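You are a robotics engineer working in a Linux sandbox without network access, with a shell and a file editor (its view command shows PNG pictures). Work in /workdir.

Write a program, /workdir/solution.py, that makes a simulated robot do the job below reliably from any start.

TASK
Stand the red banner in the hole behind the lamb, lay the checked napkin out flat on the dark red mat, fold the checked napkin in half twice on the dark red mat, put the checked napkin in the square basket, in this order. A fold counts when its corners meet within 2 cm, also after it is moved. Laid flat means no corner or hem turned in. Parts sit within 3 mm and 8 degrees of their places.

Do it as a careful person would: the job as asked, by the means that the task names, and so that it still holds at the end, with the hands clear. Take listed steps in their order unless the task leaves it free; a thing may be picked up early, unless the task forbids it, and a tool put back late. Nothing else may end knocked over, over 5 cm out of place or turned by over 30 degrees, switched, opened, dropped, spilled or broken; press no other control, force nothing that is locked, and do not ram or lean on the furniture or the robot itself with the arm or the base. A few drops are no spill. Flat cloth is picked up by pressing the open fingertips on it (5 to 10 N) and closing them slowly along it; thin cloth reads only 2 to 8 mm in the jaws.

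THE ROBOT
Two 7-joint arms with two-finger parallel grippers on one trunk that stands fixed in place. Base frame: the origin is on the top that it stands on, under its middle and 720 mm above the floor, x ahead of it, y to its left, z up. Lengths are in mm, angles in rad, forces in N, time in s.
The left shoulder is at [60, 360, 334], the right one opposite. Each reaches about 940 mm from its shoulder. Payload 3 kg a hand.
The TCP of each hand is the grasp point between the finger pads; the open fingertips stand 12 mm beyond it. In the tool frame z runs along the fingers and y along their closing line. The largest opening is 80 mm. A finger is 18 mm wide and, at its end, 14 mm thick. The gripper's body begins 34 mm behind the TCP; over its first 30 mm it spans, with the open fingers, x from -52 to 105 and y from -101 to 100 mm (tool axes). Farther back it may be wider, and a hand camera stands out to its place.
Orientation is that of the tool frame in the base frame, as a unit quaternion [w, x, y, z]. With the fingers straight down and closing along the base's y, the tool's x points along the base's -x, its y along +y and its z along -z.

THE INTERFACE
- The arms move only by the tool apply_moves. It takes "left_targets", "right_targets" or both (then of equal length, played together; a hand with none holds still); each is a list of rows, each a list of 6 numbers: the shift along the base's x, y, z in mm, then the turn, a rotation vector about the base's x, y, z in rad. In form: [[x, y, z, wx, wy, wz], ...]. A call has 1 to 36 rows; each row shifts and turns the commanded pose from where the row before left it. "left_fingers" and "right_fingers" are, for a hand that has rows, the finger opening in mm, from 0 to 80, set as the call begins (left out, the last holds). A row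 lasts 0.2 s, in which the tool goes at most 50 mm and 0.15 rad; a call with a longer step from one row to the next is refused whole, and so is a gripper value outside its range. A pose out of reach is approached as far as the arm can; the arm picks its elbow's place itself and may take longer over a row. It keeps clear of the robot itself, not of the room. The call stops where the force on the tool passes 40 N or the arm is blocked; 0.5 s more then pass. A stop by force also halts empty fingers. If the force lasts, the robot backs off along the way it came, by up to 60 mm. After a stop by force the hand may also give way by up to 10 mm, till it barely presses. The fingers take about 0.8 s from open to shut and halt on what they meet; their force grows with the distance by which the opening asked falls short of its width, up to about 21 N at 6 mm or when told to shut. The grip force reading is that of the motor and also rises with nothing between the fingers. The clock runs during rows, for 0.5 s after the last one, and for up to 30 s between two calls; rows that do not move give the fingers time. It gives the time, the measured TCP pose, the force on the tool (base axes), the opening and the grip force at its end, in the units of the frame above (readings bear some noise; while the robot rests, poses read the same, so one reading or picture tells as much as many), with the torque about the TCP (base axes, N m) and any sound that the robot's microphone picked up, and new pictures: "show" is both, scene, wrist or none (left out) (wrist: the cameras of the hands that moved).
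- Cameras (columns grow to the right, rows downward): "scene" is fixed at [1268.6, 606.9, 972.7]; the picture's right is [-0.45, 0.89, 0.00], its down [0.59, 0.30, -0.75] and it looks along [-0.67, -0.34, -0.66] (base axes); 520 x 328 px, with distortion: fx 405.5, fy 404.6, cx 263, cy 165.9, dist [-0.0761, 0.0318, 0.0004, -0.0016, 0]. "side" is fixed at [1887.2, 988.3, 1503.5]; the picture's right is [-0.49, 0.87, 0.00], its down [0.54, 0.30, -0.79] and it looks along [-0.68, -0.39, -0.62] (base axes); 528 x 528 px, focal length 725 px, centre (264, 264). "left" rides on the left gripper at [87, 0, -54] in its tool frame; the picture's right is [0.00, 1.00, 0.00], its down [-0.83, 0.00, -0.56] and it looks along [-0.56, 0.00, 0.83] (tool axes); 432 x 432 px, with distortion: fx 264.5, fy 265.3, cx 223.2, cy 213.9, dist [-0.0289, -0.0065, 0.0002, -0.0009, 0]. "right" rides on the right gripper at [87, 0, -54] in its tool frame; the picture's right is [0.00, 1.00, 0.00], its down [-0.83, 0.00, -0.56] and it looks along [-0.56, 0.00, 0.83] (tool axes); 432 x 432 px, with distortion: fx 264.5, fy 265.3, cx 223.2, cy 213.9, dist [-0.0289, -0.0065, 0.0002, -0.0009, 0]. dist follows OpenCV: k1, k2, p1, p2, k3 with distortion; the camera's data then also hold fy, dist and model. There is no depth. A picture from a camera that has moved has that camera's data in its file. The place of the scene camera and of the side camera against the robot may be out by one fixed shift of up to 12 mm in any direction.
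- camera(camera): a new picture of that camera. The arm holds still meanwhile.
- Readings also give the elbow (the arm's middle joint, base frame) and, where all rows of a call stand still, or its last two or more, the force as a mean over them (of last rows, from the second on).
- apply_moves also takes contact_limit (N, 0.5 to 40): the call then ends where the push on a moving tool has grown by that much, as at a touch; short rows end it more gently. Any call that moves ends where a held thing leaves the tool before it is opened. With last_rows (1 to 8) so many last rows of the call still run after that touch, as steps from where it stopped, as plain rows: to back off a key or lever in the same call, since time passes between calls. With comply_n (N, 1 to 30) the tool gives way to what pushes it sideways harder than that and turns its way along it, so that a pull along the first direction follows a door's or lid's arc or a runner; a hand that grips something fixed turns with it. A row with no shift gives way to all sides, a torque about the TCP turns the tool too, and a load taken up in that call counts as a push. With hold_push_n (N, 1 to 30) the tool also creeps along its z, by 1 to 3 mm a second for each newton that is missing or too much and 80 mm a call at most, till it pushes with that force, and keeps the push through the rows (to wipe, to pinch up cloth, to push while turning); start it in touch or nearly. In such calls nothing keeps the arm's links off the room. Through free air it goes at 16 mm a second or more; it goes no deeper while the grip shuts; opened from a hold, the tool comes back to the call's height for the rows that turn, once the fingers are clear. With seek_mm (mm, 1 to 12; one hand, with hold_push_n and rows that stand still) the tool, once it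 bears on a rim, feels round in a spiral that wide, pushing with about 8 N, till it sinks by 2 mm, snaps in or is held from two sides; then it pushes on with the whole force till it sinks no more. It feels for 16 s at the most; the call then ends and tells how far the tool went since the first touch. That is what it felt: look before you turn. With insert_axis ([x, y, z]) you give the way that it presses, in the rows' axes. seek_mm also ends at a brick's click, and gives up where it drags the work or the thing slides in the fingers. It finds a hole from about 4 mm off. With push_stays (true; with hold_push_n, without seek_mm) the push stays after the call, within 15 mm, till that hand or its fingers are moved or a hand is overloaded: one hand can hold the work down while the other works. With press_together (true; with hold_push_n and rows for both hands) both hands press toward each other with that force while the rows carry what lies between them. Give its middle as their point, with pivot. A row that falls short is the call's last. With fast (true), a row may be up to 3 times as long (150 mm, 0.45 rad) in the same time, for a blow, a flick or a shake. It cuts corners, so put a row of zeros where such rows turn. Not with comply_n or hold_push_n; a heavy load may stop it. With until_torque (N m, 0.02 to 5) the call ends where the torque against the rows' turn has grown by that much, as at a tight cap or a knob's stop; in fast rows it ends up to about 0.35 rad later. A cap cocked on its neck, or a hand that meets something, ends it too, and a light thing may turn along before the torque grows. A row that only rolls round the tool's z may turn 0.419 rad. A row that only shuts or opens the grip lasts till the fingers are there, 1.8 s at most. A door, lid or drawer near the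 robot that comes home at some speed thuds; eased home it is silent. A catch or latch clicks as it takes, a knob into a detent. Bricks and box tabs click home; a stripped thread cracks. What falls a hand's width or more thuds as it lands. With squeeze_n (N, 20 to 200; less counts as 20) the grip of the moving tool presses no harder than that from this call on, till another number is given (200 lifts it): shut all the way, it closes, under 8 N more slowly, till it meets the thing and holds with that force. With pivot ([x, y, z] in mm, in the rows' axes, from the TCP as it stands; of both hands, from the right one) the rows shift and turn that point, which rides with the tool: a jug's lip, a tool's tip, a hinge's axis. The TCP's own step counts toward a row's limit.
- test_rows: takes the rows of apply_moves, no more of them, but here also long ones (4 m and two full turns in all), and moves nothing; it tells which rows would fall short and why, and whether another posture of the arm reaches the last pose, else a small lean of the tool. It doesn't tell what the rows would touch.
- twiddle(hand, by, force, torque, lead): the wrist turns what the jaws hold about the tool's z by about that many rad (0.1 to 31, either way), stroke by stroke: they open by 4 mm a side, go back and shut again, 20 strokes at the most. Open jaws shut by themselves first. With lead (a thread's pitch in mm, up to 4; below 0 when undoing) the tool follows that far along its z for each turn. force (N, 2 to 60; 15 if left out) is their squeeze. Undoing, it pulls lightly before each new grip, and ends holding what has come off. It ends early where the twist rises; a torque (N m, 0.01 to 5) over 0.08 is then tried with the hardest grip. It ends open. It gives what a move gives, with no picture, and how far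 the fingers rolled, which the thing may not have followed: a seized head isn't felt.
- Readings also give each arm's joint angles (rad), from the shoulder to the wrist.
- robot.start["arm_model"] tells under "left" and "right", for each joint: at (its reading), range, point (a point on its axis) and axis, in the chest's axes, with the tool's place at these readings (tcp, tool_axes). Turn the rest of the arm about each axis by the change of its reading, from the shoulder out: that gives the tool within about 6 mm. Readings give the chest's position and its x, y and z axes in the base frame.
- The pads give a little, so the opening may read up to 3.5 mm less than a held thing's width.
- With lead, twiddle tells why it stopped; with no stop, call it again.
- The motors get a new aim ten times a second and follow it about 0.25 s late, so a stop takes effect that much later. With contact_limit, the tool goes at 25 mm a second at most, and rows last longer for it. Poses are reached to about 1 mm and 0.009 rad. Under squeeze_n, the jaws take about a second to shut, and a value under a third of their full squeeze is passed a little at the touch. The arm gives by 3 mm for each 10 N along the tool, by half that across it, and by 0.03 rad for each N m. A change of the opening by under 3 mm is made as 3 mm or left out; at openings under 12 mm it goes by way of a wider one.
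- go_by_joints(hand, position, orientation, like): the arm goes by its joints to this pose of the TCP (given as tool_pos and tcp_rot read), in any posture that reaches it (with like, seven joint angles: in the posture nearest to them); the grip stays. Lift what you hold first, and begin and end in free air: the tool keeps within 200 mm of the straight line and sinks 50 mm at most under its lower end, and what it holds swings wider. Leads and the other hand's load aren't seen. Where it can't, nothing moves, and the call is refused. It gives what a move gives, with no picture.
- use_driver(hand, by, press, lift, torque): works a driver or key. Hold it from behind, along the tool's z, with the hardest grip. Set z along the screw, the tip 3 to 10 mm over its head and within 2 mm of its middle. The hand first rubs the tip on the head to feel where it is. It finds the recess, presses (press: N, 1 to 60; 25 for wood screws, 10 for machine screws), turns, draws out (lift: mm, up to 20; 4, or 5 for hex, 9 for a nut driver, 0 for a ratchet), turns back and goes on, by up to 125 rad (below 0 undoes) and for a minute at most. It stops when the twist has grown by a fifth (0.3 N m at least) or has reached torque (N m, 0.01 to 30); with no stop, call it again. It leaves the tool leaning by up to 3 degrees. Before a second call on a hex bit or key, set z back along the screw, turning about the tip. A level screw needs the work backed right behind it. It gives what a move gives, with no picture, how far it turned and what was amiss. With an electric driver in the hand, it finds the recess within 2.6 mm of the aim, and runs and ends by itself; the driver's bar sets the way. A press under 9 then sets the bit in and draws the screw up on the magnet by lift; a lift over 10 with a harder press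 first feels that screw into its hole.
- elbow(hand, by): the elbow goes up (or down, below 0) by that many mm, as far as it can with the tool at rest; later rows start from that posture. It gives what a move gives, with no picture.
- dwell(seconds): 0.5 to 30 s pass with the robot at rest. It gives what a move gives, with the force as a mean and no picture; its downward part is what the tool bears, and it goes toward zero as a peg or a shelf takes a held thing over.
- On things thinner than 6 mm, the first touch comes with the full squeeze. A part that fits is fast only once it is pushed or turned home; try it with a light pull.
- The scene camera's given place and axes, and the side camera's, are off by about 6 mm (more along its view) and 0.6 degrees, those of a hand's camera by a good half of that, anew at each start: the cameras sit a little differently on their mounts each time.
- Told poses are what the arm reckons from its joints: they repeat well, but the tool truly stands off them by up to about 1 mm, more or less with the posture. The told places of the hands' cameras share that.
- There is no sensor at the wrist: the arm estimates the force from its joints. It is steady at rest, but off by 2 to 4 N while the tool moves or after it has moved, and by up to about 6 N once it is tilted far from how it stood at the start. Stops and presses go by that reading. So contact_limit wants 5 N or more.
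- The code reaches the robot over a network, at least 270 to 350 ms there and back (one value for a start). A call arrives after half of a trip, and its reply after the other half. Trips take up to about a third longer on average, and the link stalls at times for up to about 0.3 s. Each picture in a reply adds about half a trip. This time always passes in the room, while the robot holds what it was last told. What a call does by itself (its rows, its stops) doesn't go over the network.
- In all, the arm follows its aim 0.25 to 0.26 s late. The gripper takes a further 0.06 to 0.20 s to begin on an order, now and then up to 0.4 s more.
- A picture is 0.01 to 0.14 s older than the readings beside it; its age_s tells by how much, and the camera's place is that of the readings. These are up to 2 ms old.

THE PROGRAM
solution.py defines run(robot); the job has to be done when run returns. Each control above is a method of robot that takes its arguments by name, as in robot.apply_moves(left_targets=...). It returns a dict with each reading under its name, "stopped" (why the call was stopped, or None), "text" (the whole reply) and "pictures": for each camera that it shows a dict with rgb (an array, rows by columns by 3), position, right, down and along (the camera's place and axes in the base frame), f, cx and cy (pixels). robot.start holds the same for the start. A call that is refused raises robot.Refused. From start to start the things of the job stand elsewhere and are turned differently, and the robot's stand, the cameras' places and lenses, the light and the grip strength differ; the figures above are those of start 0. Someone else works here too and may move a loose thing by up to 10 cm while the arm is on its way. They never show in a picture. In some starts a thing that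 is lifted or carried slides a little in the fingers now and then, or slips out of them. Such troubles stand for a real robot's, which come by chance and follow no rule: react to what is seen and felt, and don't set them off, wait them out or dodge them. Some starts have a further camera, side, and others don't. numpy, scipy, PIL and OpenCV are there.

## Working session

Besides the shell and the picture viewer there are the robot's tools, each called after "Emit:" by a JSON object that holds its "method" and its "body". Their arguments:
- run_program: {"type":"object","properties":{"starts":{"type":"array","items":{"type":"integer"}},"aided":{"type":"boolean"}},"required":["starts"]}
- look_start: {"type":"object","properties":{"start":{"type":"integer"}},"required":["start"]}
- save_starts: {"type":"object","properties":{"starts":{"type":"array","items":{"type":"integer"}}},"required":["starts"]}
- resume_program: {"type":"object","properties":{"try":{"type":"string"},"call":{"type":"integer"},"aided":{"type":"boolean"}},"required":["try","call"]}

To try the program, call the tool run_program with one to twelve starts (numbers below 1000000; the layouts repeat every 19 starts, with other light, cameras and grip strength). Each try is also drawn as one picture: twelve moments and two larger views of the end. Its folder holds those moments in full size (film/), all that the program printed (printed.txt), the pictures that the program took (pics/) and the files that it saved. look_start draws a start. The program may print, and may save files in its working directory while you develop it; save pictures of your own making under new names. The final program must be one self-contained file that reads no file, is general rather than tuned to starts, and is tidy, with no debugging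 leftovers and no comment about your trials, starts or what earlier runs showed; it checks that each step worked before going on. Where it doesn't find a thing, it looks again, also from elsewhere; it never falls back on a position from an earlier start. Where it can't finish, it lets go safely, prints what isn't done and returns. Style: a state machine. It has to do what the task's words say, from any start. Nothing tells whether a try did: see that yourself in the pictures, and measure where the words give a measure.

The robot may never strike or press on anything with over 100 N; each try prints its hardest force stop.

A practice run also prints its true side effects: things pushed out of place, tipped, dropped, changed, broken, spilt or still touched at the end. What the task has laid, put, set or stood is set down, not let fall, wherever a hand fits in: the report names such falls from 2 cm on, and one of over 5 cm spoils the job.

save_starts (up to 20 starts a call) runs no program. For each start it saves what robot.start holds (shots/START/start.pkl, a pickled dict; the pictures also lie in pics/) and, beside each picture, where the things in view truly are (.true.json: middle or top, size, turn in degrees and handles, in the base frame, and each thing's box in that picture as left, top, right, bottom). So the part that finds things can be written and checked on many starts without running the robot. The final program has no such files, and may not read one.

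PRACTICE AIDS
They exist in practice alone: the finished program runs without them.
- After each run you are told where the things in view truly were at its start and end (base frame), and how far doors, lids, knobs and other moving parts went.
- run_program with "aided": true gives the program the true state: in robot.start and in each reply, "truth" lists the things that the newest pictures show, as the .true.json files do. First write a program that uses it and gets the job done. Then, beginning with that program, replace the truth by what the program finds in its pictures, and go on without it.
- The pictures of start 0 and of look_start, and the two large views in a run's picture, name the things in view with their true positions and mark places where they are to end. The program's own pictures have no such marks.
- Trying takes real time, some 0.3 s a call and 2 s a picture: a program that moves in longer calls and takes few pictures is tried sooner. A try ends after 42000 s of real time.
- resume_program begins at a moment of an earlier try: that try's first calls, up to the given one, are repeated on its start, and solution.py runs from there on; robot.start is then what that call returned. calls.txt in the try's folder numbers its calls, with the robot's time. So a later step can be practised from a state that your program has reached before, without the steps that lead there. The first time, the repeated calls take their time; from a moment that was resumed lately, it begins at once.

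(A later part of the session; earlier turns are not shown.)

Emit:
{"method": "run_program", "body": {"starts": [251,252,253,254,255,256,257,258], "aided": true}}

```text
start 251: the program ran to its end; ended at 452 s after 143 calls; force stops 0; side effects: none; picture: runs/148_start251/film.png
truly, at the start (base frame, mm): plaster lamb middle [275.0, 246.0, 40.0], turned 169.0 degrees; easter banner middle [432.0, 209.0, 73.0], turned -103.0 degrees; checked napkin middle [599.0, 322.0, 11.0], its own corners [[504.0, 440.0, 1.0], [507.0, 224.0, 1.0], [690.0, 192.0, 1.0], [683.0, 427.0, 1.0]], 48% lying open; dark red mat top [438.0, -153.0, 4.0], turned -91.0 degrees; square basket top [361.0, 413.0, 5.0], turned -90.0 degrees; square basket middle [361.0, 413.0, 15.0], turned -90.0 degrees; white egg middle [546.0, 742.0, 71.0], turned 0.0 degrees; white egg middle [494.0, 794.0, 71.0], turned 0.0 degrees; banner block middle [438.0, 236.0, 12.0], turned -103.0 degrees; dye bowl middle [290.0, 750.0, 80.0], turned 0.0 degrees; dark red mat middle [438.0, -153.0, 2.0], turned -91.0 degrees; boiled egg tray middle [520.0, 820.0, 50.0], turned 90.0 degrees; white egg middle [546.0, 846.0, 71.0], turned 0.0 degrees
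truly, at the end (base frame, mm): plaster lamb middle [275.0, 246.0, 40.0], turned 169.0 degrees; easter banner middle [342.0, 222.0, 71.0], turned -34.0 degrees; checked napkin middle [372.0, 431.0, 11.0], its own corners [[323.0, 339.0, 13.0], [332.0, 342.0, 16.0], [333.0, 343.0, 14.0], [328.0, 342.0, 11.0]], 26% lying open; dark red mat top [438.0, -153.0, 4.0], turned -91.0 degrees; square basket top [362.0, 411.0, 5.0], turned -90.0 degrees; square basket middle [362.0, 411.0, 15.0], turned -90.0 degrees; banner block middle [437.0, 235.0, 12.0], turned -102.0 degrees; small t-shirt middle [369.0, -584.0, 52.0], its own corners (two of the hem, then the upper outer ends) [[479.0, -559.0, 55.0], [476.0, -634.0, 49.0], [397.0, -651.0, 51.0], [400.0, -521.0, 52.0]], the middle of its top edge [480.0, -582.0, 51.0], 29% lying open; folded t-shirt middle [376.0, -582.0, 31.0], turned -89.0 degrees; folded t-shirt middle [387.0, -589.0, 10.0], turned -91.0 degrees; white egg middle [546.0, 742.0, 71.0], turned 0.0 degrees; dye bowl middle [290.0, 750.0, 80.0], turned 0.0 degrees; white egg middle [494.0, 794.0, 71.0], turned 0.0 degrees; dark red mat middle [438.0, -153.0, 2.0], turned -91.0 degrees
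{fz:140,fx:700,fy:60} find plan [0.48] fetc [0.73] spre [1.00] smoo [1.00] -4,0= fold [0.53/11,12] fold [0.29/24(-2,-6,1)(-10,-21,3)(-4,-19,11)] s22=0.29/24 s0=0.28/14 nip_ [0.28/14] brin [0.28/14] g2.2= g2.6= draw Ul Ur [0.26/19(2,-6,-1)(1,-19,-2)(2,-16,-2)] s15=0.26/19 s10=0.26/11 nip_ [0.26/11] retu [0.26/11(3,-5,-2)(4,-10,1)(3,-9,3)] t=451 real 709

start 252: the program ran to its end; ended at 465 s after 144 calls; force stops 0; side effects: none; picture: runs/148_start252/film.png
truly, at the start (base frame, mm): plaster lamb middle [269.0, 225.0, 40.0], turned 163.0 degrees; easter banner middle [439.0, 226.0, 73.0], turned -88.0 degrees; checked napkin middle [599.0, 322.0, 11.0], its own corners [[504.0, 440.0, 1.0], [507.0, 224.0, 1.0], [690.0, 192.0, 1.0], [683.0, 427.0, 1.0]], 48% lying open; dark red mat top [398.0, -149.0, 4.0], turned -90.0 degrees; square basket top [361.0, 413.0, 5.0], turned -90.0 degrees; square basket middle [361.0, 413.0, 15.0], turned -90.0 degrees; banner block middle [438.0, 254.0, 12.0], turned -88.0 degrees; white egg middle [546.0, 742.0, 71.0], turned 0.0 degrees; white egg middle [494.0, 794.0, 71.0], turned 0.0 degrees; dark red mat middle [398.0, -149.0, 2.0], turned -90.0 degrees; dye bowl middle [290.0, 750.0, 80.0], turned 0.0 degrees; boiled egg tray middle [520.0, 820.0, 50.0], turned 90.0 degrees
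truly, at the end (base frame, mm): plaster lamb middle [269.0, 225.0, 40.0], turned 163.0 degrees; easter banner middle [334.0, 196.0, 71.0], turned -36.0 degrees; checked napkin middle [371.0, 418.0, 15.0], its own corners [[307.0, 338.0, 14.0], [319.0, 341.0, 14.0], [317.0, 342.0, 10.0], [315.0, 341.0, 9.0]], 24% lying open; dark red mat top [398.0, -149.0, 4.0], turned -90.0 degrees; square basket top [364.0, 412.0, 5.0], turned -90.0 degrees; square basket middle [364.0, 412.0, 15.0], turned -90.0 degrees; banner block middle [438.0, 254.0, 12.0], turned -88.0 degrees; small t-shirt middle [369.0, -584.0, 52.0], its own corners (two of the hem, then the upper outer ends) [[479.0, -559.0, 55.0], [476.0, -634.0, 49.0], [397.0, -651.0, 51.0], [400.0, -521.0, 52.0]], the middle of its top edge [480.0, -582.0, 51.0], 29% lying open; folded t-shirt middle [376.0, -582.0, 31.0], turned -89.0 degrees; folded t-shirt middle [387.0, -589.0, 10.0], turned -91.0 degrees; white egg middle [546.0, 742.0, 71.0], turned 0.0 degrees; dye bowl middle [290.0, 750.0, 80.0], turned 0.0 degrees; white egg middle [494.0, 794.0, 71.0], turned 0.0 degrees; boiled egg tray middle [520.0, 820.0, 50.0], turned 90.0 degrees
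{fz:100,fx:670,fy:60} find plan [0.48] fetc [0.74] spre [1.00] smoo [1.00] -4,-1= fold [0.52/6,10] fold [0.26/22(-6,-12,0)(-10,-20,1)(-5,-18,2)] s12=0.26/22 s10=0.26/10 nip_ [0.26/10] brin [0.26/10] g1.8= g1.8= draw Ul Ur [0.24/21(1,-13,-1)(0,-20,-1)(0,-21,1)] s0=0.24/21 s0=0.24/13 nip_ [0.24/13] retu [0.24/12(3,-8,-5)(4,-10,-4)(3,-12,0)] t=464 real 705

start 253: the program ran to its end; ended at 470 s after 145 calls; force stops 0; side effects: none; picture: runs/148_start253/film.png
truly, at the start (base frame, mm): plaster lamb middle [268.0, 437.0, 40.0], turned 177.0 degrees; easter banner middle [476.0, 413.0, 73.0], turned -57.0 degrees; checked napkin middle [599.0, 522.0, 11.0], its own corners [[504.0, 640.0, 1.0], [507.0, 424.0, 1.0], [690.0, 392.0, 1.0], [683.0, 627.0, 1.0]], 48% lying open; dark red mat top [394.0, 46.0, 4.0], turned -91.0 degrees; square basket top [361.0, 613.0, 5.0], turned -90.0 degrees; dark red mat middle [394.0, 46.0, 2.0], turned -91.0 degrees; dye bowl middle [290.0, 950.0, 80.0], turned 0.0 degrees; square basket middle [361.0, 613.0, 15.0], turned -90.0 degrees; banner block middle [462.0, 436.0, 12.0], turned -57.0 degrees
truly, at the end (base frame, mm): plaster lamb middle [268.0, 437.0, 40.0], turned 177.0 degrees; easter banner middle [340.0, 441.0, 71.0], turned 14.0 degrees; checked napkin middle [370.0, 624.0, 9.0], its own corners [[299.0, 542.0, 14.0], [324.0, 541.0, 9.0], [326.0, 542.0, 7.0], [308.0, 540.0, 8.0]], 27% lying open; dark red mat top [394.0, 46.0, 4.0], turned -91.0 degrees; square basket top [359.0, 613.0, 5.0], turned -90.0 degrees; square basket middle [359.0, 613.0, 15.0], turned -90.0 degrees; banner block middle [462.0, 435.0, 12.0], turned -57.0 degrees; small t-shirt middle [369.0, -384.0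, 52.0], its own corners (two of the hem, then the upper outer ends) [[479.0, -359.0, 55.0], [476.0, -434.0, 49.0], [397.0, -451.0, 51.0], [400.0, -321.0, 52.0]], the middle of its top edge [480.0, -382.0, 51.0], 29% lying open; folded t-shirt middle [376.0, -382.0, 31.0], turned -89.0 degrees; folded t-shirt middle [387.0, -389.0, 10.0], turned -91.0 degrees; white egg middle [546.0, 942.0, 71.0], turned 0.0 degrees; dye bowl middle [290.0, 950.0, 80.0], turned 0.0 degrees; white egg middle [494.0, 994.0, 71.0], turned 0.0 degrees
{fz:140,fx:700,fy:60} find plan Ul [0.48] fetc [0.73] spre [1.00] smoo [1.00] -4,0= fold [0.52/4,10] fold Ul [0.28/31(-9,-13,0)(-17,-25,2)(-11,-21,2)] s29=0.28/31 s2=0.27/11 nip_ [0.27/11] brin [0.27/11] g2.2= g2.4= draw Ur [0.27/27(1,-9,-2)(4,-26,-3)(1,-25,-2)] s0=0.27/27 s21=0.28/28 nip_ [0.28/28] retu [0.27/28(-2,-9,-6)(0,-27,-7)(-1,-25,-5)] t=470 real 754

start 254: the program ran to its end; ended at 493 s after 151 calls; force stops 0; side effects: none; picture: runs/148_start254/film.png
truly, at the start (base frame, mm): plaster lamb middle [273.0, 198.0, 40.0], turned 173.0 degrees; easter banner middle [403.0, 216.0, 73.0], turned -95.0 degrees; checked napkin middle [599.0, 322.0, 11.0], its own corners [[504.0, 440.0, 1.0], [507.0, 224.0, 1.0], [690.0, 192.0, 1.0], [683.0, 427.0, 1.0]], 48% lying open; dark red mat top [402.0, -154.0, 4.0], turned -90.0 degrees; square basket top [361.0, 413.0, 5.0], turned -90.0 degrees; square basket middle [361.0, 413.0, 15.0], turned -90.0 degrees; banner block middle [405.0, 243.0, 12.0], turned -95.0 degrees; dark red mat middle [402.0, -154.0, 2.0], turned -90.0 degrees
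truly, at the end (base frame, mm): plaster lamb middle [273.0, 198.0, 40.0], turned 173.0 degrees; easter banner middle [339.0, 176.0, 71.0], turned -39.0 degrees; checked napkin middle [365.0, 417.0, 9.0], its own corners [[303.0, 331.0, 12.0], [314.0, 332.0, 10.0], [315.0, 336.0, 9.0], [310.0, 333.0, 9.0]], 27% lying open; dark red mat top [402.0, -154.0, 4.0], turned -90.0 degrees; square basket top [358.0, 415.0, 5.0], turned -90.0 degrees; square basket middle [358.0, 415.0, 15.0], turned -90.0 degrees; banner block middle [403.0, 242.0, 12.0], turned -94.0 degrees; small t-shirt middle [369.0, -584.0, 52.0], its own corners (two of the hem, then the upper outer ends) [[479.0, -559.0, 55.0], [476.0, -634.0, 49.0], [397.0, -651.0, 51.0], [400.0, -521.0, 52.0]], the middle of its top edge [480.0, -582.0, 51.0], 29% lying open; folded t-shirt middle [376.0, -582.0, 31.0], turned -89.0 degrees; folded t-shirt middle [387.0, -589.0, 10.0], turned -91.0 degrees; white egg middle [546.0, 742.0, 71.0], turned 0.0 degrees; dye bowl middle [290.0, 750.0, 80.0], turned 0.0 degrees; white egg middle [494.0, 794.0, 71.0], turned 0.0 degrees
{fz:100,fx:670,fy:60} find plan [0.48] fetc [0.75] spre [1.00] smoo [1.00] -4,-2= fold [0.53/4,10] fold [0.28/25(-4,-12,1)(-11,-23,2)(-6,-20,3)] s24=0.28/25 s10=0.27/9 nip_ [0.27/9] brin [0.27/9] g3.9= pin= g2.9= draw Ur [0.27/22(-1,-11,-1)(-1,-22,0)(-2,-21,2)] s19=0.27/22 s0=0.27/13 nip_ [0.27/13] retu Ul [0.27/13(2,-7,-3)(5,-12,-3)(1,-11,-2)] t=492 real 796

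start 255: the program ran to its end; ended at 455 s after 143 calls; force stops 0; side effects: none; picture: runs/148_start255/film.png
truly, at the start (base frame, mm): plaster lamb middle [288.0, 199.0, 40.0], turned 172.0 degrees; easter banner middle [464.0, 207.0, 73.0], turned -57.0 degrees; checked napkin middle [599.0, 322.0, 11.0], its own corners [[504.0, 440.0, 1.0], [507.0, 224.0, 1.0], [690.0, 192.0, 1.0], [683.0, 427.0, 1.0]], 48% lying open; dark red mat top [413.0, -155.0, 4.0], turned -89.0 degrees; square basket top [361.0, 413.0, 5.0], turned -90.0 degrees; square basket middle [361.0, 413.0, 15.0], turned -90.0 degrees; white egg middle [546.0, 742.0, 71.0], turned 0.0 degrees; banner block middle [449.0, 230.0, 12.0], turned -57.0 degrees; white egg middle [494.0, 794.0, 71.0], turned 0.0 degrees; dark red mat middle [413.0, -155.0, 2.0], turned -89.0 degrees; boiled egg tray middle [520.0, 820.0, 50.0], turned 90.0 degrees; dye bowl middle [290.0, 750.0, 80.0], turned 0.0 degrees
truly, at the end (base frame, mm): plaster lamb middle [288.0, 199.0, 40.0], turned 172.0 degrees; easter banner middle [355.0, 178.0, 71.0], turned -31.0 degrees; checked napkin middle [363.0, 417.0, 11.0], its own corners [[298.0, 339.0, 6.0], [310.0, 336.0, 11.0], [309.0, 338.0, 9.0], [307.0, 338.0, 10.0]], 25% lying open; dark red mat top [413.0, -155.0, 4.0], turned -89.0 degrees; square basket top [359.0, 414.0, 5.0], turned -90.0 degrees; square basket middle [359.0, 414.0, 15.0], turned -90.0 degrees; banner block middle [450.0, 230.0, 12.0], turned -58.0 degrees; small t-shirt middle [369.0, -584.0, 52.0], its own corners (two of the hem, then the upper outer ends) [[479.0, -559.0, 55.0], [476.0, -634.0, 49.0], [397.0, -651.0, 51.0], [400.0, -521.0, 52.0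]], the middle of its top edge [480.0, -582.0, 51.0], 29% lying open; folded t-shirt middle [376.0, -582.0, 31.0], turned -89.0 degrees; folded t-shirt middle [387.0, -589.0, 10.0], turned -91.0 degrees; white egg middle [546.0, 742.0, 71.0], turned 0.0 degrees; dye bowl middle [290.0, 750.0, 80.0], turned 0.0 degrees; white egg middle [494.0, 794.0, 71.0], turned 0.0 degrees
{fz:140,fx:700,fy:60} find plan [0.48] fetc [0.71] spre [1.00] smoo [1.00] -4,-0= fold [0.53/6,10] fold [0.27/18(-4,-7,0)(-8,-16,1)(-6,-17,3)] s9=0.27/18 s15=0.26/13 nip_ [0.26/13] brin [0.26/13] g4.1= g2.0= draw Ul Ur [0.26/28(-3,-11,-1)(-6,-25,0)(-5,-26,7)] s22=0.26/28 s9=0.26/13 nip_ [0.26/13] retu [0.25/13(-1,-9,4)(-1,-11,3)(-3,-12,5)] t=454 real 701

start 256: the program ran to its end; ended at 586 s after 174 calls; force stops 0; side effects: none; picture: runs/148_start256/film.png
truly, at the start (base frame, mm): plaster lamb middle [278.0, 445.0, 40.0], turned 171.0 degrees; easter banner middle [438.0, 410.0, 73.0], turned -93.0 degrees; checked napkin middle [599.0, 522.0, 11.0], its own corners [[504.0, 640.0, 1.0], [507.0, 424.0, 1.0], [690.0, 392.0, 1.0], [683.0, 627.0, 1.0]], 48% lying open; dark red mat top [394.0, 48.0, 4.0], turned -92.0 degrees; square basket top [361.0, 613.0, 5.0], turned -90.0 degrees; dye bowl middle [290.0, 950.0, 80.0], turned 0.0 degrees; dark red mat middle [394.0, 48.0, 2.0], turned -92.0 degrees; square basket middle [361.0, 613.0, 15.0], turned -90.0 degrees
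truly, at the end (base frame, mm): plaster lamb middle [278.0, 444.0, 40.0], turned 171.0 degrees; easter banner middle [348.0, 446.0, 71.0], turned 19.0 degrees; checked napkin middle [372.0, 628.0, 9.0], its own corners [[304.0, 548.0, 11.0], [318.0, 545.0, 11.0], [317.0, 549.0, 7.0], [311.0, 549.0, 7.0]], 27% lying open; dark red mat top [394.0, 48.0, 4.0], turned -92.0 degrees; square basket top [362.0, 613.0, 5.0], turned -90.0 degrees; square basket middle [362.0, 613.0, 15.0], turned -90.0 degrees; banner block middle [440.0, 437.0, 12.0], turned -93.0 degrees; small t-shirt middle [368.0, -385.0, 52.0], its own corners (two of the hem, then the upper outer ends) [[478.0, -358.0, 55.0], [476.0, -434.0, 49.0], [397.0, -451.0, 51.0], [398.0, -322.0, 52.0]], the middle of its top edge [480.0, -381.0, 52.0], 28% lying open; folded t-shirt middle [376.0, -382.0, 31.0], turned -89.0 degrees; folded t-shirt middle [387.0, -389.0, 10.0], turned -91.0 degrees; white egg middle [546.0, 942.0, 71.0], turned 0.0 degrees; dye bowl middle [290.0, 950.0, 80.0], turned 0.0 degrees; white egg middle [494.0, 994.0, 71.0], turned 0.0 degrees; boiled egg tray middle [520.0, 1020.0, 50.0], turned 90.0 degrees
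{fz:100,fx:670,fy:60} find plan Ul [0.48] fetc [0.74] spre [1.00] smoo [1.00] spre [0.97] smoo [1.00] stro Ur [0.99] -4,0= fold [0.52/2,10] fold Ul [0.28/23(-4,-9,1)(-8,-21,1)(-4,-20,4)] s10=0.28/23 s13=0.28/16 nip_ [0.28/16] brin [0.28/16] g2.2= g2.8= draw [0.27/19(-1,-8,-2)(-1,-18,-3)(-4,-18,1)] s0=0.27/19 s12=0.27/15 nip_ [0.27/15] retu [0.27/14(1,-7,-4)(1,-13,-4)(-3,-14,0)] t=586 real 968

start 257: the program ran to its end; ended at 312 s after 96 calls; force stops 0; side effects: none; picture: runs/148_start257/film.png
truly, at the start (base frame, mm): plaster lamb middle [241.0, 214.0, 40.0], turned 162.0 degrees; easter banner middle [447.0, 212.0, 73.0], turned -98.0 degrees; checked napkin middle [599.0, 322.0, 11.0], its own corners [[504.0, 440.0, 1.0], [507.0, 224.0, 1.0], [690.0, 192.0, 1.0], [683.0, 427.0, 1.0]], 48% lying open; dark red mat top [405.0, -152.0, 4.0], turned -91.0 degrees; square basket top [361.0, 413.0, 5.0], turned -90.0 degrees; square basket middle [361.0, 413.0, 15.0], turned -90.0 degrees; white egg middle [546.0, 742.0, 71.0], turned 0.0 degrees; white egg middle [494.0, 794.0, 71.0], turned 0.0 degrees; dye bowl middle [290.0, 750.0, 80.0], turned 0.0 degrees; banner block middle [451.0, 239.0, 12.0], turned -98.0 degrees; boiled egg tray middle [520.0, 820.0, 50.0], turned 90.0 degrees; dark red mat middle [405.0, -152.0, 2.0], turned -91.0 degrees; white egg middle [546.0, 846.0, 71.0], turned 0.0 degrees
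truly, at the end (base frame, mm): plaster lamb middle [241.0, 214.0, 40.0], turned 162.0 degrees; easter banner middle [307.0, 186.0, 71.0], turned -32.0 degrees; checked napkin middle [470.0, -80.0, 6.0], its own corners [[631.0, 71.0, 5.0], [377.0, 34.0, 5.0], [317.0, -223.0, 5.0], [613.0, -229.0, 5.0]], 98% lying open; dark red mat top [405.0, -152.0, 4.0], turned -91.0 degrees; square basket top [361.0, 413.0, 5.0], turned -90.0 degrees; small t-shirt middle [369.0, -584.0, 52.0], its own corners (two of the hem, then the upper outer ends) [[479.0, -559.0, 55.0], [476.0, -634.0, 49.0], [397.0, -651.0, 51.0], [400.0, -521.0, 52.0]], the middle of its top edge [480.0, -582.0, 51.0], 29% lying open; folded t-shirt middle [376.0, -582.0, 31.0], turned -89.0 degrees; folded t-shirt middle [387.0, -589.0, 10.0], turned -91.0 degrees; dark red mat middle [405.0, -152.0, 2.0], turned -91.0 degrees
stroke_corner: the right hand fell short of its aim
{fz:140,fx:700,fy:60} find plan [0.48] fetc [0.73] spre [0.99] smoo [0.99] stro [1.00] spre [0.97] smoo [0.98] stro [0.98] t=311 real 432

start 258: the program ran to its end; ended at 459 s after 144 calls; force stops 0; side effects: none; picture: runs/148_start258/film.png
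truly, at the start (base frame, mm): plaster lamb middle [214.0, 226.0, 40.0], turned 154.0 degrees; easter banner middle [355.0, 222.0, 73.0], turned -94.0 degrees; checked napkin middle [599.0, 322.0, 11.0], its own corners [[504.0, 440.0, 1.0], [507.0, 224.0, 1.0], [690.0, 192.0, 1.0], [683.0, 427.0, 1.0]], 48% lying open; dark red mat top [414.0, -150.0, 4.0], turned -90.0 degrees; square basket top [361.0, 413.0, 5.0], turned -90.0 degrees; square basket middle [361.0, 413.0, 15.0], turned -90.0 degrees; white egg middle [546.0, 742.0, 71.0], turned 0.0 degrees; dye bowl middle [290.0, 750.0, 80.0], turned 0.0 degrees; white egg middle [494.0, 794.0, 71.0], turned 0.0 degrees; dark red mat middle [414.0, -150.0, 2.0], turned -90.0 degrees; banner block middle [357.0, 249.0, 12.0], turned -94.0 degrees; boiled egg tray middle [520.0, 820.0, 50.0], turned 90.0 degrees; white egg middle [546.0, 846.0, 71.0], turned 0.0 degrees
truly, at the end (base frame, mm): plaster lamb middle [214.0, 226.0, 40.0], turned 154.0 degrees; easter banner middle [275.0, 189.0, 71.0], turned -41.0 degrees; checked napkin middle [355.0, 419.0, 10.0], its own corners [[266.0, 354.0, 6.0], [303.0, 341.0, 10.0], [303.0, 339.0, 6.0], [292.0, 342.0, 7.0]], 28% lying open; dark red mat top [414.0, -150.0, 4.0], turned -90.0 degrees; square basket top [362.0, 412.0, 5.0], turned -90.0 degrees; square basket middle [362.0, 412.0, 15.0], turned -90.0 degrees; banner block middle [357.0, 249.0, 12.0], turned -95.0 degrees; small t-shirt middle [369.0, -584.0, 52.0], its own corners (two of the hem, then the upper outer ends) [[479.0, -559.0, 55.0], [476.0, -634.0, 49.0], [397.0, -651.0, 51.0], [400.0, -521.0, 52.0]], the middle of its top edge [480.0, -582.0, 51.0], 29% lying open; folded t-shirt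 middle [376.0, -582.0, 31.0], turned -89.0 degrees; folded t-shirt middle [387.0, -589.0, 10.0], turned -91.0 degrees; white egg middle [546.0, 742.0, 71.0], turned 0.0 degrees; dye bowl middle [290.0, 750.0, 80.0], turned 0.0 degrees; white egg middle [494.0, 794.0, 71.0], turned 0.0 degrees
{fz:100,fx:670,fy:60} find plan Ul [0.48] fetc [0.74] spre [1.00] smoo [1.00] -4,-1= fold [0.52/6,10] fold [0.27/20(-4,-9,1)(-10,-17,1)(-6,-16,3)] s0=0.27/20 s16=0.27/17 nip_ [0.27/17] brin [0.27/17] g3.7= g1.8= draw Ur [0.26/44(-14,-24,0)(-21,-36,0)(-18,-40,4)] s26=0.26/44 s26=0.28/39 nip_ [0.28/39] retu [0.28/40(-12,-26,1)(-15,-37,0)(-13,-37,4)] t=458 real 693
```

```bash
cd /workdir; cp -r src tmp/src_148; wc -l src/*.py; cat mk.sh; cat src/a_core.py
```

```text
  261 src/a_core.py
  352 src/b_vision.py
  171 src/c_cloth.py
  610 src/d_job.py
 1394 total
#!/bin/sh
# mk.sh 'DEV dict' [extra files]
cd /workdir; D="$1"; shift; { cat src/[a-z]_*.py; for f in "$@"; do cat $f; done; echo; echo "DEV = $D"; cat dev/log.py; } > solution.py; python3 -m py_compile solution.py
"""Stand the banner behind the lamb, spread the napkin, fold it twice and put it in the basket.

A state machine: each state looks, acts, checks the outcome and names the next state.
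All looking is done with the left hand's camera. Lengths are in mm, angles in degrees.
"""
from collections import Counter
from contextlib import suppress
from itertools import combinations, permutations

import cv2
import numpy as np
from scipy import ndimage
from scipy.spatial.transform import Rotation

LEFT, RIGHT = 'left', 'right'
BOTH = (LEFT, RIGHT)
UP = np.array([0.0, 0.0, 1.0])

# The robot
SHOULDER = {LEFT: np.array([60.0, 360.0]), RIGHT: np.array([60.0, -360.0])}
MIN_REACH, MAX_REACH = 300.0, 780.0       # from under the shoulder, with the fingers down
CAMERA_IN_TOOL = np.array([87.0, 0.0, -54.0])
CAMERA_TILT = 34.0                        # between the camera's view and the fingers
PADS_IN_TOOL = np.array([1.2, 0.0, 1.7])  # midway between the open pads' outlines
PADS_APART = 89.0
REST = {LEFT: np.array([520.0, 300.0, 320.0]), RIGHT: np.array([520.0, -480.0, 300.0])}
RUNWAY, RUNWAY_START = 45.0, np.array([330.0, -240.0])   # the longest line that both hands reach side by side
TRAVEL_Z = 200.0                          # the fingers clear everything on the table

# The things
MAT_SIZE, MAT_TOP = (520.0, 600.0), 4.0
BASKET_SIDE, BASKET_WALL, BASKET_RIM, BASKET_FLOOR = 220.0, 7.0, 30.0, 5.0
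HOLE_RADIUS, HOLE_TOP, HOLE_DEPTH = 4.6, 22.0, 17.0
POLE_RADIUS, POLE_LENGTH = 4.0, 131.0     # from the foot to the middle of the ball
BALL_RADIUS, BALL_HEIGHT = 5.0, 138.0
CROSS_OUT, CROSS_HEIGHT = 20.0, 111.0     # the flag's cross, out from under the ball
BLOCK_TOP, BLOCK_LEAN = 24.0, 3.5         # in its block the banner leans toward its flag
GRIP_BELOW_BALL, POLE_PITCH = 18.0, 20.0  # how the hand holds the pole
NAPKIN_SIDE, CLOTH = 300.0, 1.3
CHECKS = 20.0                             # a blue and a white stripe


class Setback(Exception):
    """A step did not work as planned; the state machine decides how to go on."""


class Slipped(Setback):
    """The robot stopped because something left the fingers."""


# ---------------------------------------------------------------- geometry

def norm(v):
    return float(np.linalg.norm(v))


def unit(v):
    return np.asarray(v, float) / max(norm(v), 1e-9)


def at(p, z):
    """The point above or below p at height z."""
    return np.array([p[0], p[1], z], float)


def heading(angle):
    return np.array([np.cos(np.radians(angle)), np.sin(np.radians(angle))])


def bearing(v):
    return float(np.degrees(np.arctan2(v[1], v[0])))


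def nearest_turn(angle, near, period=360.0):
    return (angle - near + period / 2) % period - period / 2 + near


def angle_between(a, b):
    return float(np.degrees(np.arccos(np.clip(unit(a) @ unit(b), -1, 1))))


def resample(path, step):
    """Points along a path, a step apart."""
    run = np.r_[0, np.cumsum(np.linalg.norm(np.diff(path, axis=0), axis=1))]
    return np.stack([np.interp(np.arange(0, run[-1], step), run, c) for c in path.T], 1)


def turn_onto(a, b):
    """The smallest rotation that takes direction a to direction b."""
    axis = unit(np.cross(a, b))
    return Rotation.from_rotvec(axis * np.radians(angle_between(a, b))).as_matrix()


def tool(yaw=0.0, pitch=0.0, roll=0.0):
    """Fingers down and closing across the yaw's heading; pitch leans the wrist along it."""
    turn = Rotation.from_euler('ZYX', [yaw, pitch, roll], degrees=True).as_matrix()
    return turn @ np.diag([-1.0, 1.0, -1.0])


def easy_yaw(hand, place):
    """The middle of the yaws that a hand can take over a place."""
    return bearing(place[:2] - SHOULDER[hand]) + (-45 if hand == LEFT else 45)


def reach(hand, place):
    return norm(place[:2] - SHOULDER[hand])


def within_reach(hand, place, least=MIN_REACH + 20, most=np.inf):
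    """The nearest place that lies between those distances from a hand's shoulder."""
    return SHOULDER[hand] + np.clip(reach(hand, place), least, most) * unit(place[:2] - SHOULDER[hand])


def can_press(hand, place):
    """Close to its shoulder an arm does not press steadily."""
    return 460 < reach(hand, place) < MAX_REACH


# ---------------------------------------------------------------- arms

class Arms:
    """Moves the hands through absolute poses and keeps the latest readings."""

    MAX_ROWS, MAX_TURN = 36, 0.13

    def __init__(self, robot):
        self.robot = robot
        self.reply = robot.start
        self.aim = {}
        self.forget_aims(BOTH)

    def forget_aims(self, hands):
        self.aim.update({h: (self.position(h), self.rotation(h)) for h in hands})

    def position(self, hand):
        return np.array(self.reply[hand + '_tool_pos'], float)

    def rotation(self, hand):
        w, x, y, z = self.reply[hand + '_tcp_rot']
        return Rotation.from_quat([x, y, z, w]).as_matrix()

    def opening(self, hand):
        return float(self.reply[hand + '_gripper_width'])

    def force(self, hand):
        return np.array(self.reply[hand + '_wrist_force'], float)

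    def send(self, rows, fingers=None, **options):
        """One call of rows for each hand; raises Setback if it ends early."""
        for hand in rows:
            options[hand + '_targets'] = [[float(x) for x in row] for row in rows[hand]]
            if fingers is not None:
                options[hand + '_fingers'] = float(fingers)
        try:
            self.reply = self.robot.apply_moves(**options)
        except self.robot.Refused as refusal:
            self.forget_aims(rows)
            raise Setback(f'a move was refused: {refusal}') from None
        if self.reply['stopped']:
            self.forget_aims(rows)
            kind = Slipped if 'left the tool' in self.reply['stopped'] else Setback
            raise kind(self.reply['stopped'].split(';')[0])

    def follow(self, paths, step=45.0, fingers=None, picture=False, slack=12.0):
        """Lead each hand through its (position, rotation) waypoints; None keeps the last one.

        step is the length of a row: one number, or one for each waypoint.
        """
        aim = {h: self.aim[h] for h in paths}
        rows = {h: [] for h in paths}
        legs = list(zip(*paths.values()))
        for leg, length in zip(legs, np.broadcast_to(step, len(legs))):
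            change = {}
            for hand, (p, r) in zip(paths, leg):
                p0, r0 = aim[hand]
                aim[hand] = (p0 if p is None else np.array(p, float), r0 if r is None else r)
                turn = Rotation.from_matrix(aim[hand][1] @ r0.T).as_rotvec()
                change[hand] = np.r_[aim[hand][0] - p0, turn]
            need = max(max(norm(c[:3]) / length, norm(c[3:]) / self.MAX_TURN) for c in change.values())
            count = max(1, int(np.ceil(need)))
            for hand in paths:
                rows[hand] += [change[hand] / count] * count
        total = len(next(iter(rows.values())))
        for first in range(0, total, self.MAX_ROWS):
            last = first + self.MAX_ROWS
            options = {'show': 'wrist'} if picture and last >= total else {}
            self.send({h: r[first:last] for h, r in rows.items()}, None if first else fingers, **options)
        self.aim.update(aim)
        for hand, (p, r) in aim.items():
            askew = Rotation.from_matrix(r @ self.rotation(hand).T).magnitude()
            if norm(p - self.position(hand)) > slack or askew > 0.1:
                self.forget_aims(paths)
                raise Setback(f'the {hand} hand fell short of its aim')

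    def go(self, hand, position=None, rotation=None, **options):
        self.follow({hand: [(position, rotation)]}, **options)

    def shift(self, shifts, **options):
        self.follow({h: [(self.aim[h][0] + d, None)] for h, d in shifts.items()}, **options)

    def rise(self, hands, z, **options):
        """Bring those of the hands that are lower up to z."""
        low = [h for h in hands if self.aim[h][0][2] < z - 1]
        if low:
            self.follow({h: [(at(self.aim[h][0], np.clip(45, self.aim[h][0][2], z)), None),
                             (at(within_reach(h, self.aim[h][0]), z), None)] for h in low}, **options)

    def travel(self, hand, position, rotation, **options):
        """Go to a pose over the top of everything on the table, turning the way the wrist can."""
        poses = self.aim[hand], (position, rotation)
        here, there = (p if p[2] > TRAVEL_Z else at(within_reach(hand, p), TRAVEL_Z) for p, _ in poses)
        yaws = [nearest_turn(bearing(r[:, 1]) - 90, easy_yaw(hand, p)) for p, r in poses]
        midway = [((here + there) / 2, tool(np.mean(yaws)))] if np.ptp(yaws) > 150 else []
        self.follow({hand: [(here, None), *midway, (there, rotation), (position, None), (None, None)]}, **options)

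    def untwist(self, hand):
        """Bring an arm that has begun to wind itself up back to its plain posture."""
        joints = self.reply[hand + '_joint angles']
        if abs(joints[2]) > 0.58 or abs(joints[6] + np.pi / 4) > 2.7:
            with suppress(Setback):
                self.rise([hand], 300)
            plain = np.multiply(self.robot.start[hand + '_joint angles'], (0, 1, 0, 1, 0, 1, 0))
            with suppress(self.robot.Refused):
                self.reply = self.robot.go_by_joints(hand=hand, position=REST[hand].tolist(),
                                                     orientation=[0, 0, 1, 0], like=plain.tolist())
            self.forget_aims([hand])

    def set_fingers(self, hands, opening):
        self.send({h: [np.zeros(6)] for h in hands}, opening)

    def move_jaws(self, shifts, opening):
        """Bring the fingers to an opening in steps while each hand shifts, so that one fingertip can stand still."""
        now = max(self.opening(h) for h in shifts)
        steps = max(1, int(abs(opening - now) / 11.5))
        for width in np.linspace(now, opening, steps + 1)[1:]:
            with suppress(Slipped):
                self.follow({h: [(self.aim[h][0] + d / steps, None), (None, None)] for h, d in shifts.items()},
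                            fingers=width)


class Ridge:
    """Both hands, back to back, with a ridge of cloth between them; turn is the bearing from left to right."""

    def __init__(self, arms, length, turn, pitch):
        self.arms, self.length, self.turn, self.pitch = arms, length, turn, pitch

    def _follow(self, stages, **options):
        self.arms.follow({hand: [(at(middle - (self.length / 2 + 1) * heading(turn + back), z),
                                  tool(turn + back, self.pitch)) for middle, z, turn in stages]
                          for hand, back in zip(BOTH, (0, 180))}, **options)

    def lead(self, origin, facing, waypoints, **options):
        """Lead the ridge's middle through waypoints: how far from the origin toward facing, and how high."""
        self._follow([(origin + ahead * heading(facing), z, self.turn) for ahead, z in waypoints], **options)

    def swing(self, place, z, turn, **options):
        """Carry the ridge to a place and turn it on the way, keeping its length."""
        middle = np.mean([self.arms.aim[hand][0][:2] for hand in BOTH], 0)
        stages = zip(np.linspace(middle, place, 5)[1:], np.linspace(self.turn, turn, 5)[1:])
        self.turn = turn
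        self._follow([(point, z, turn) for point, turn in stages] + [(place, z, turn)] * 4, **options)
```

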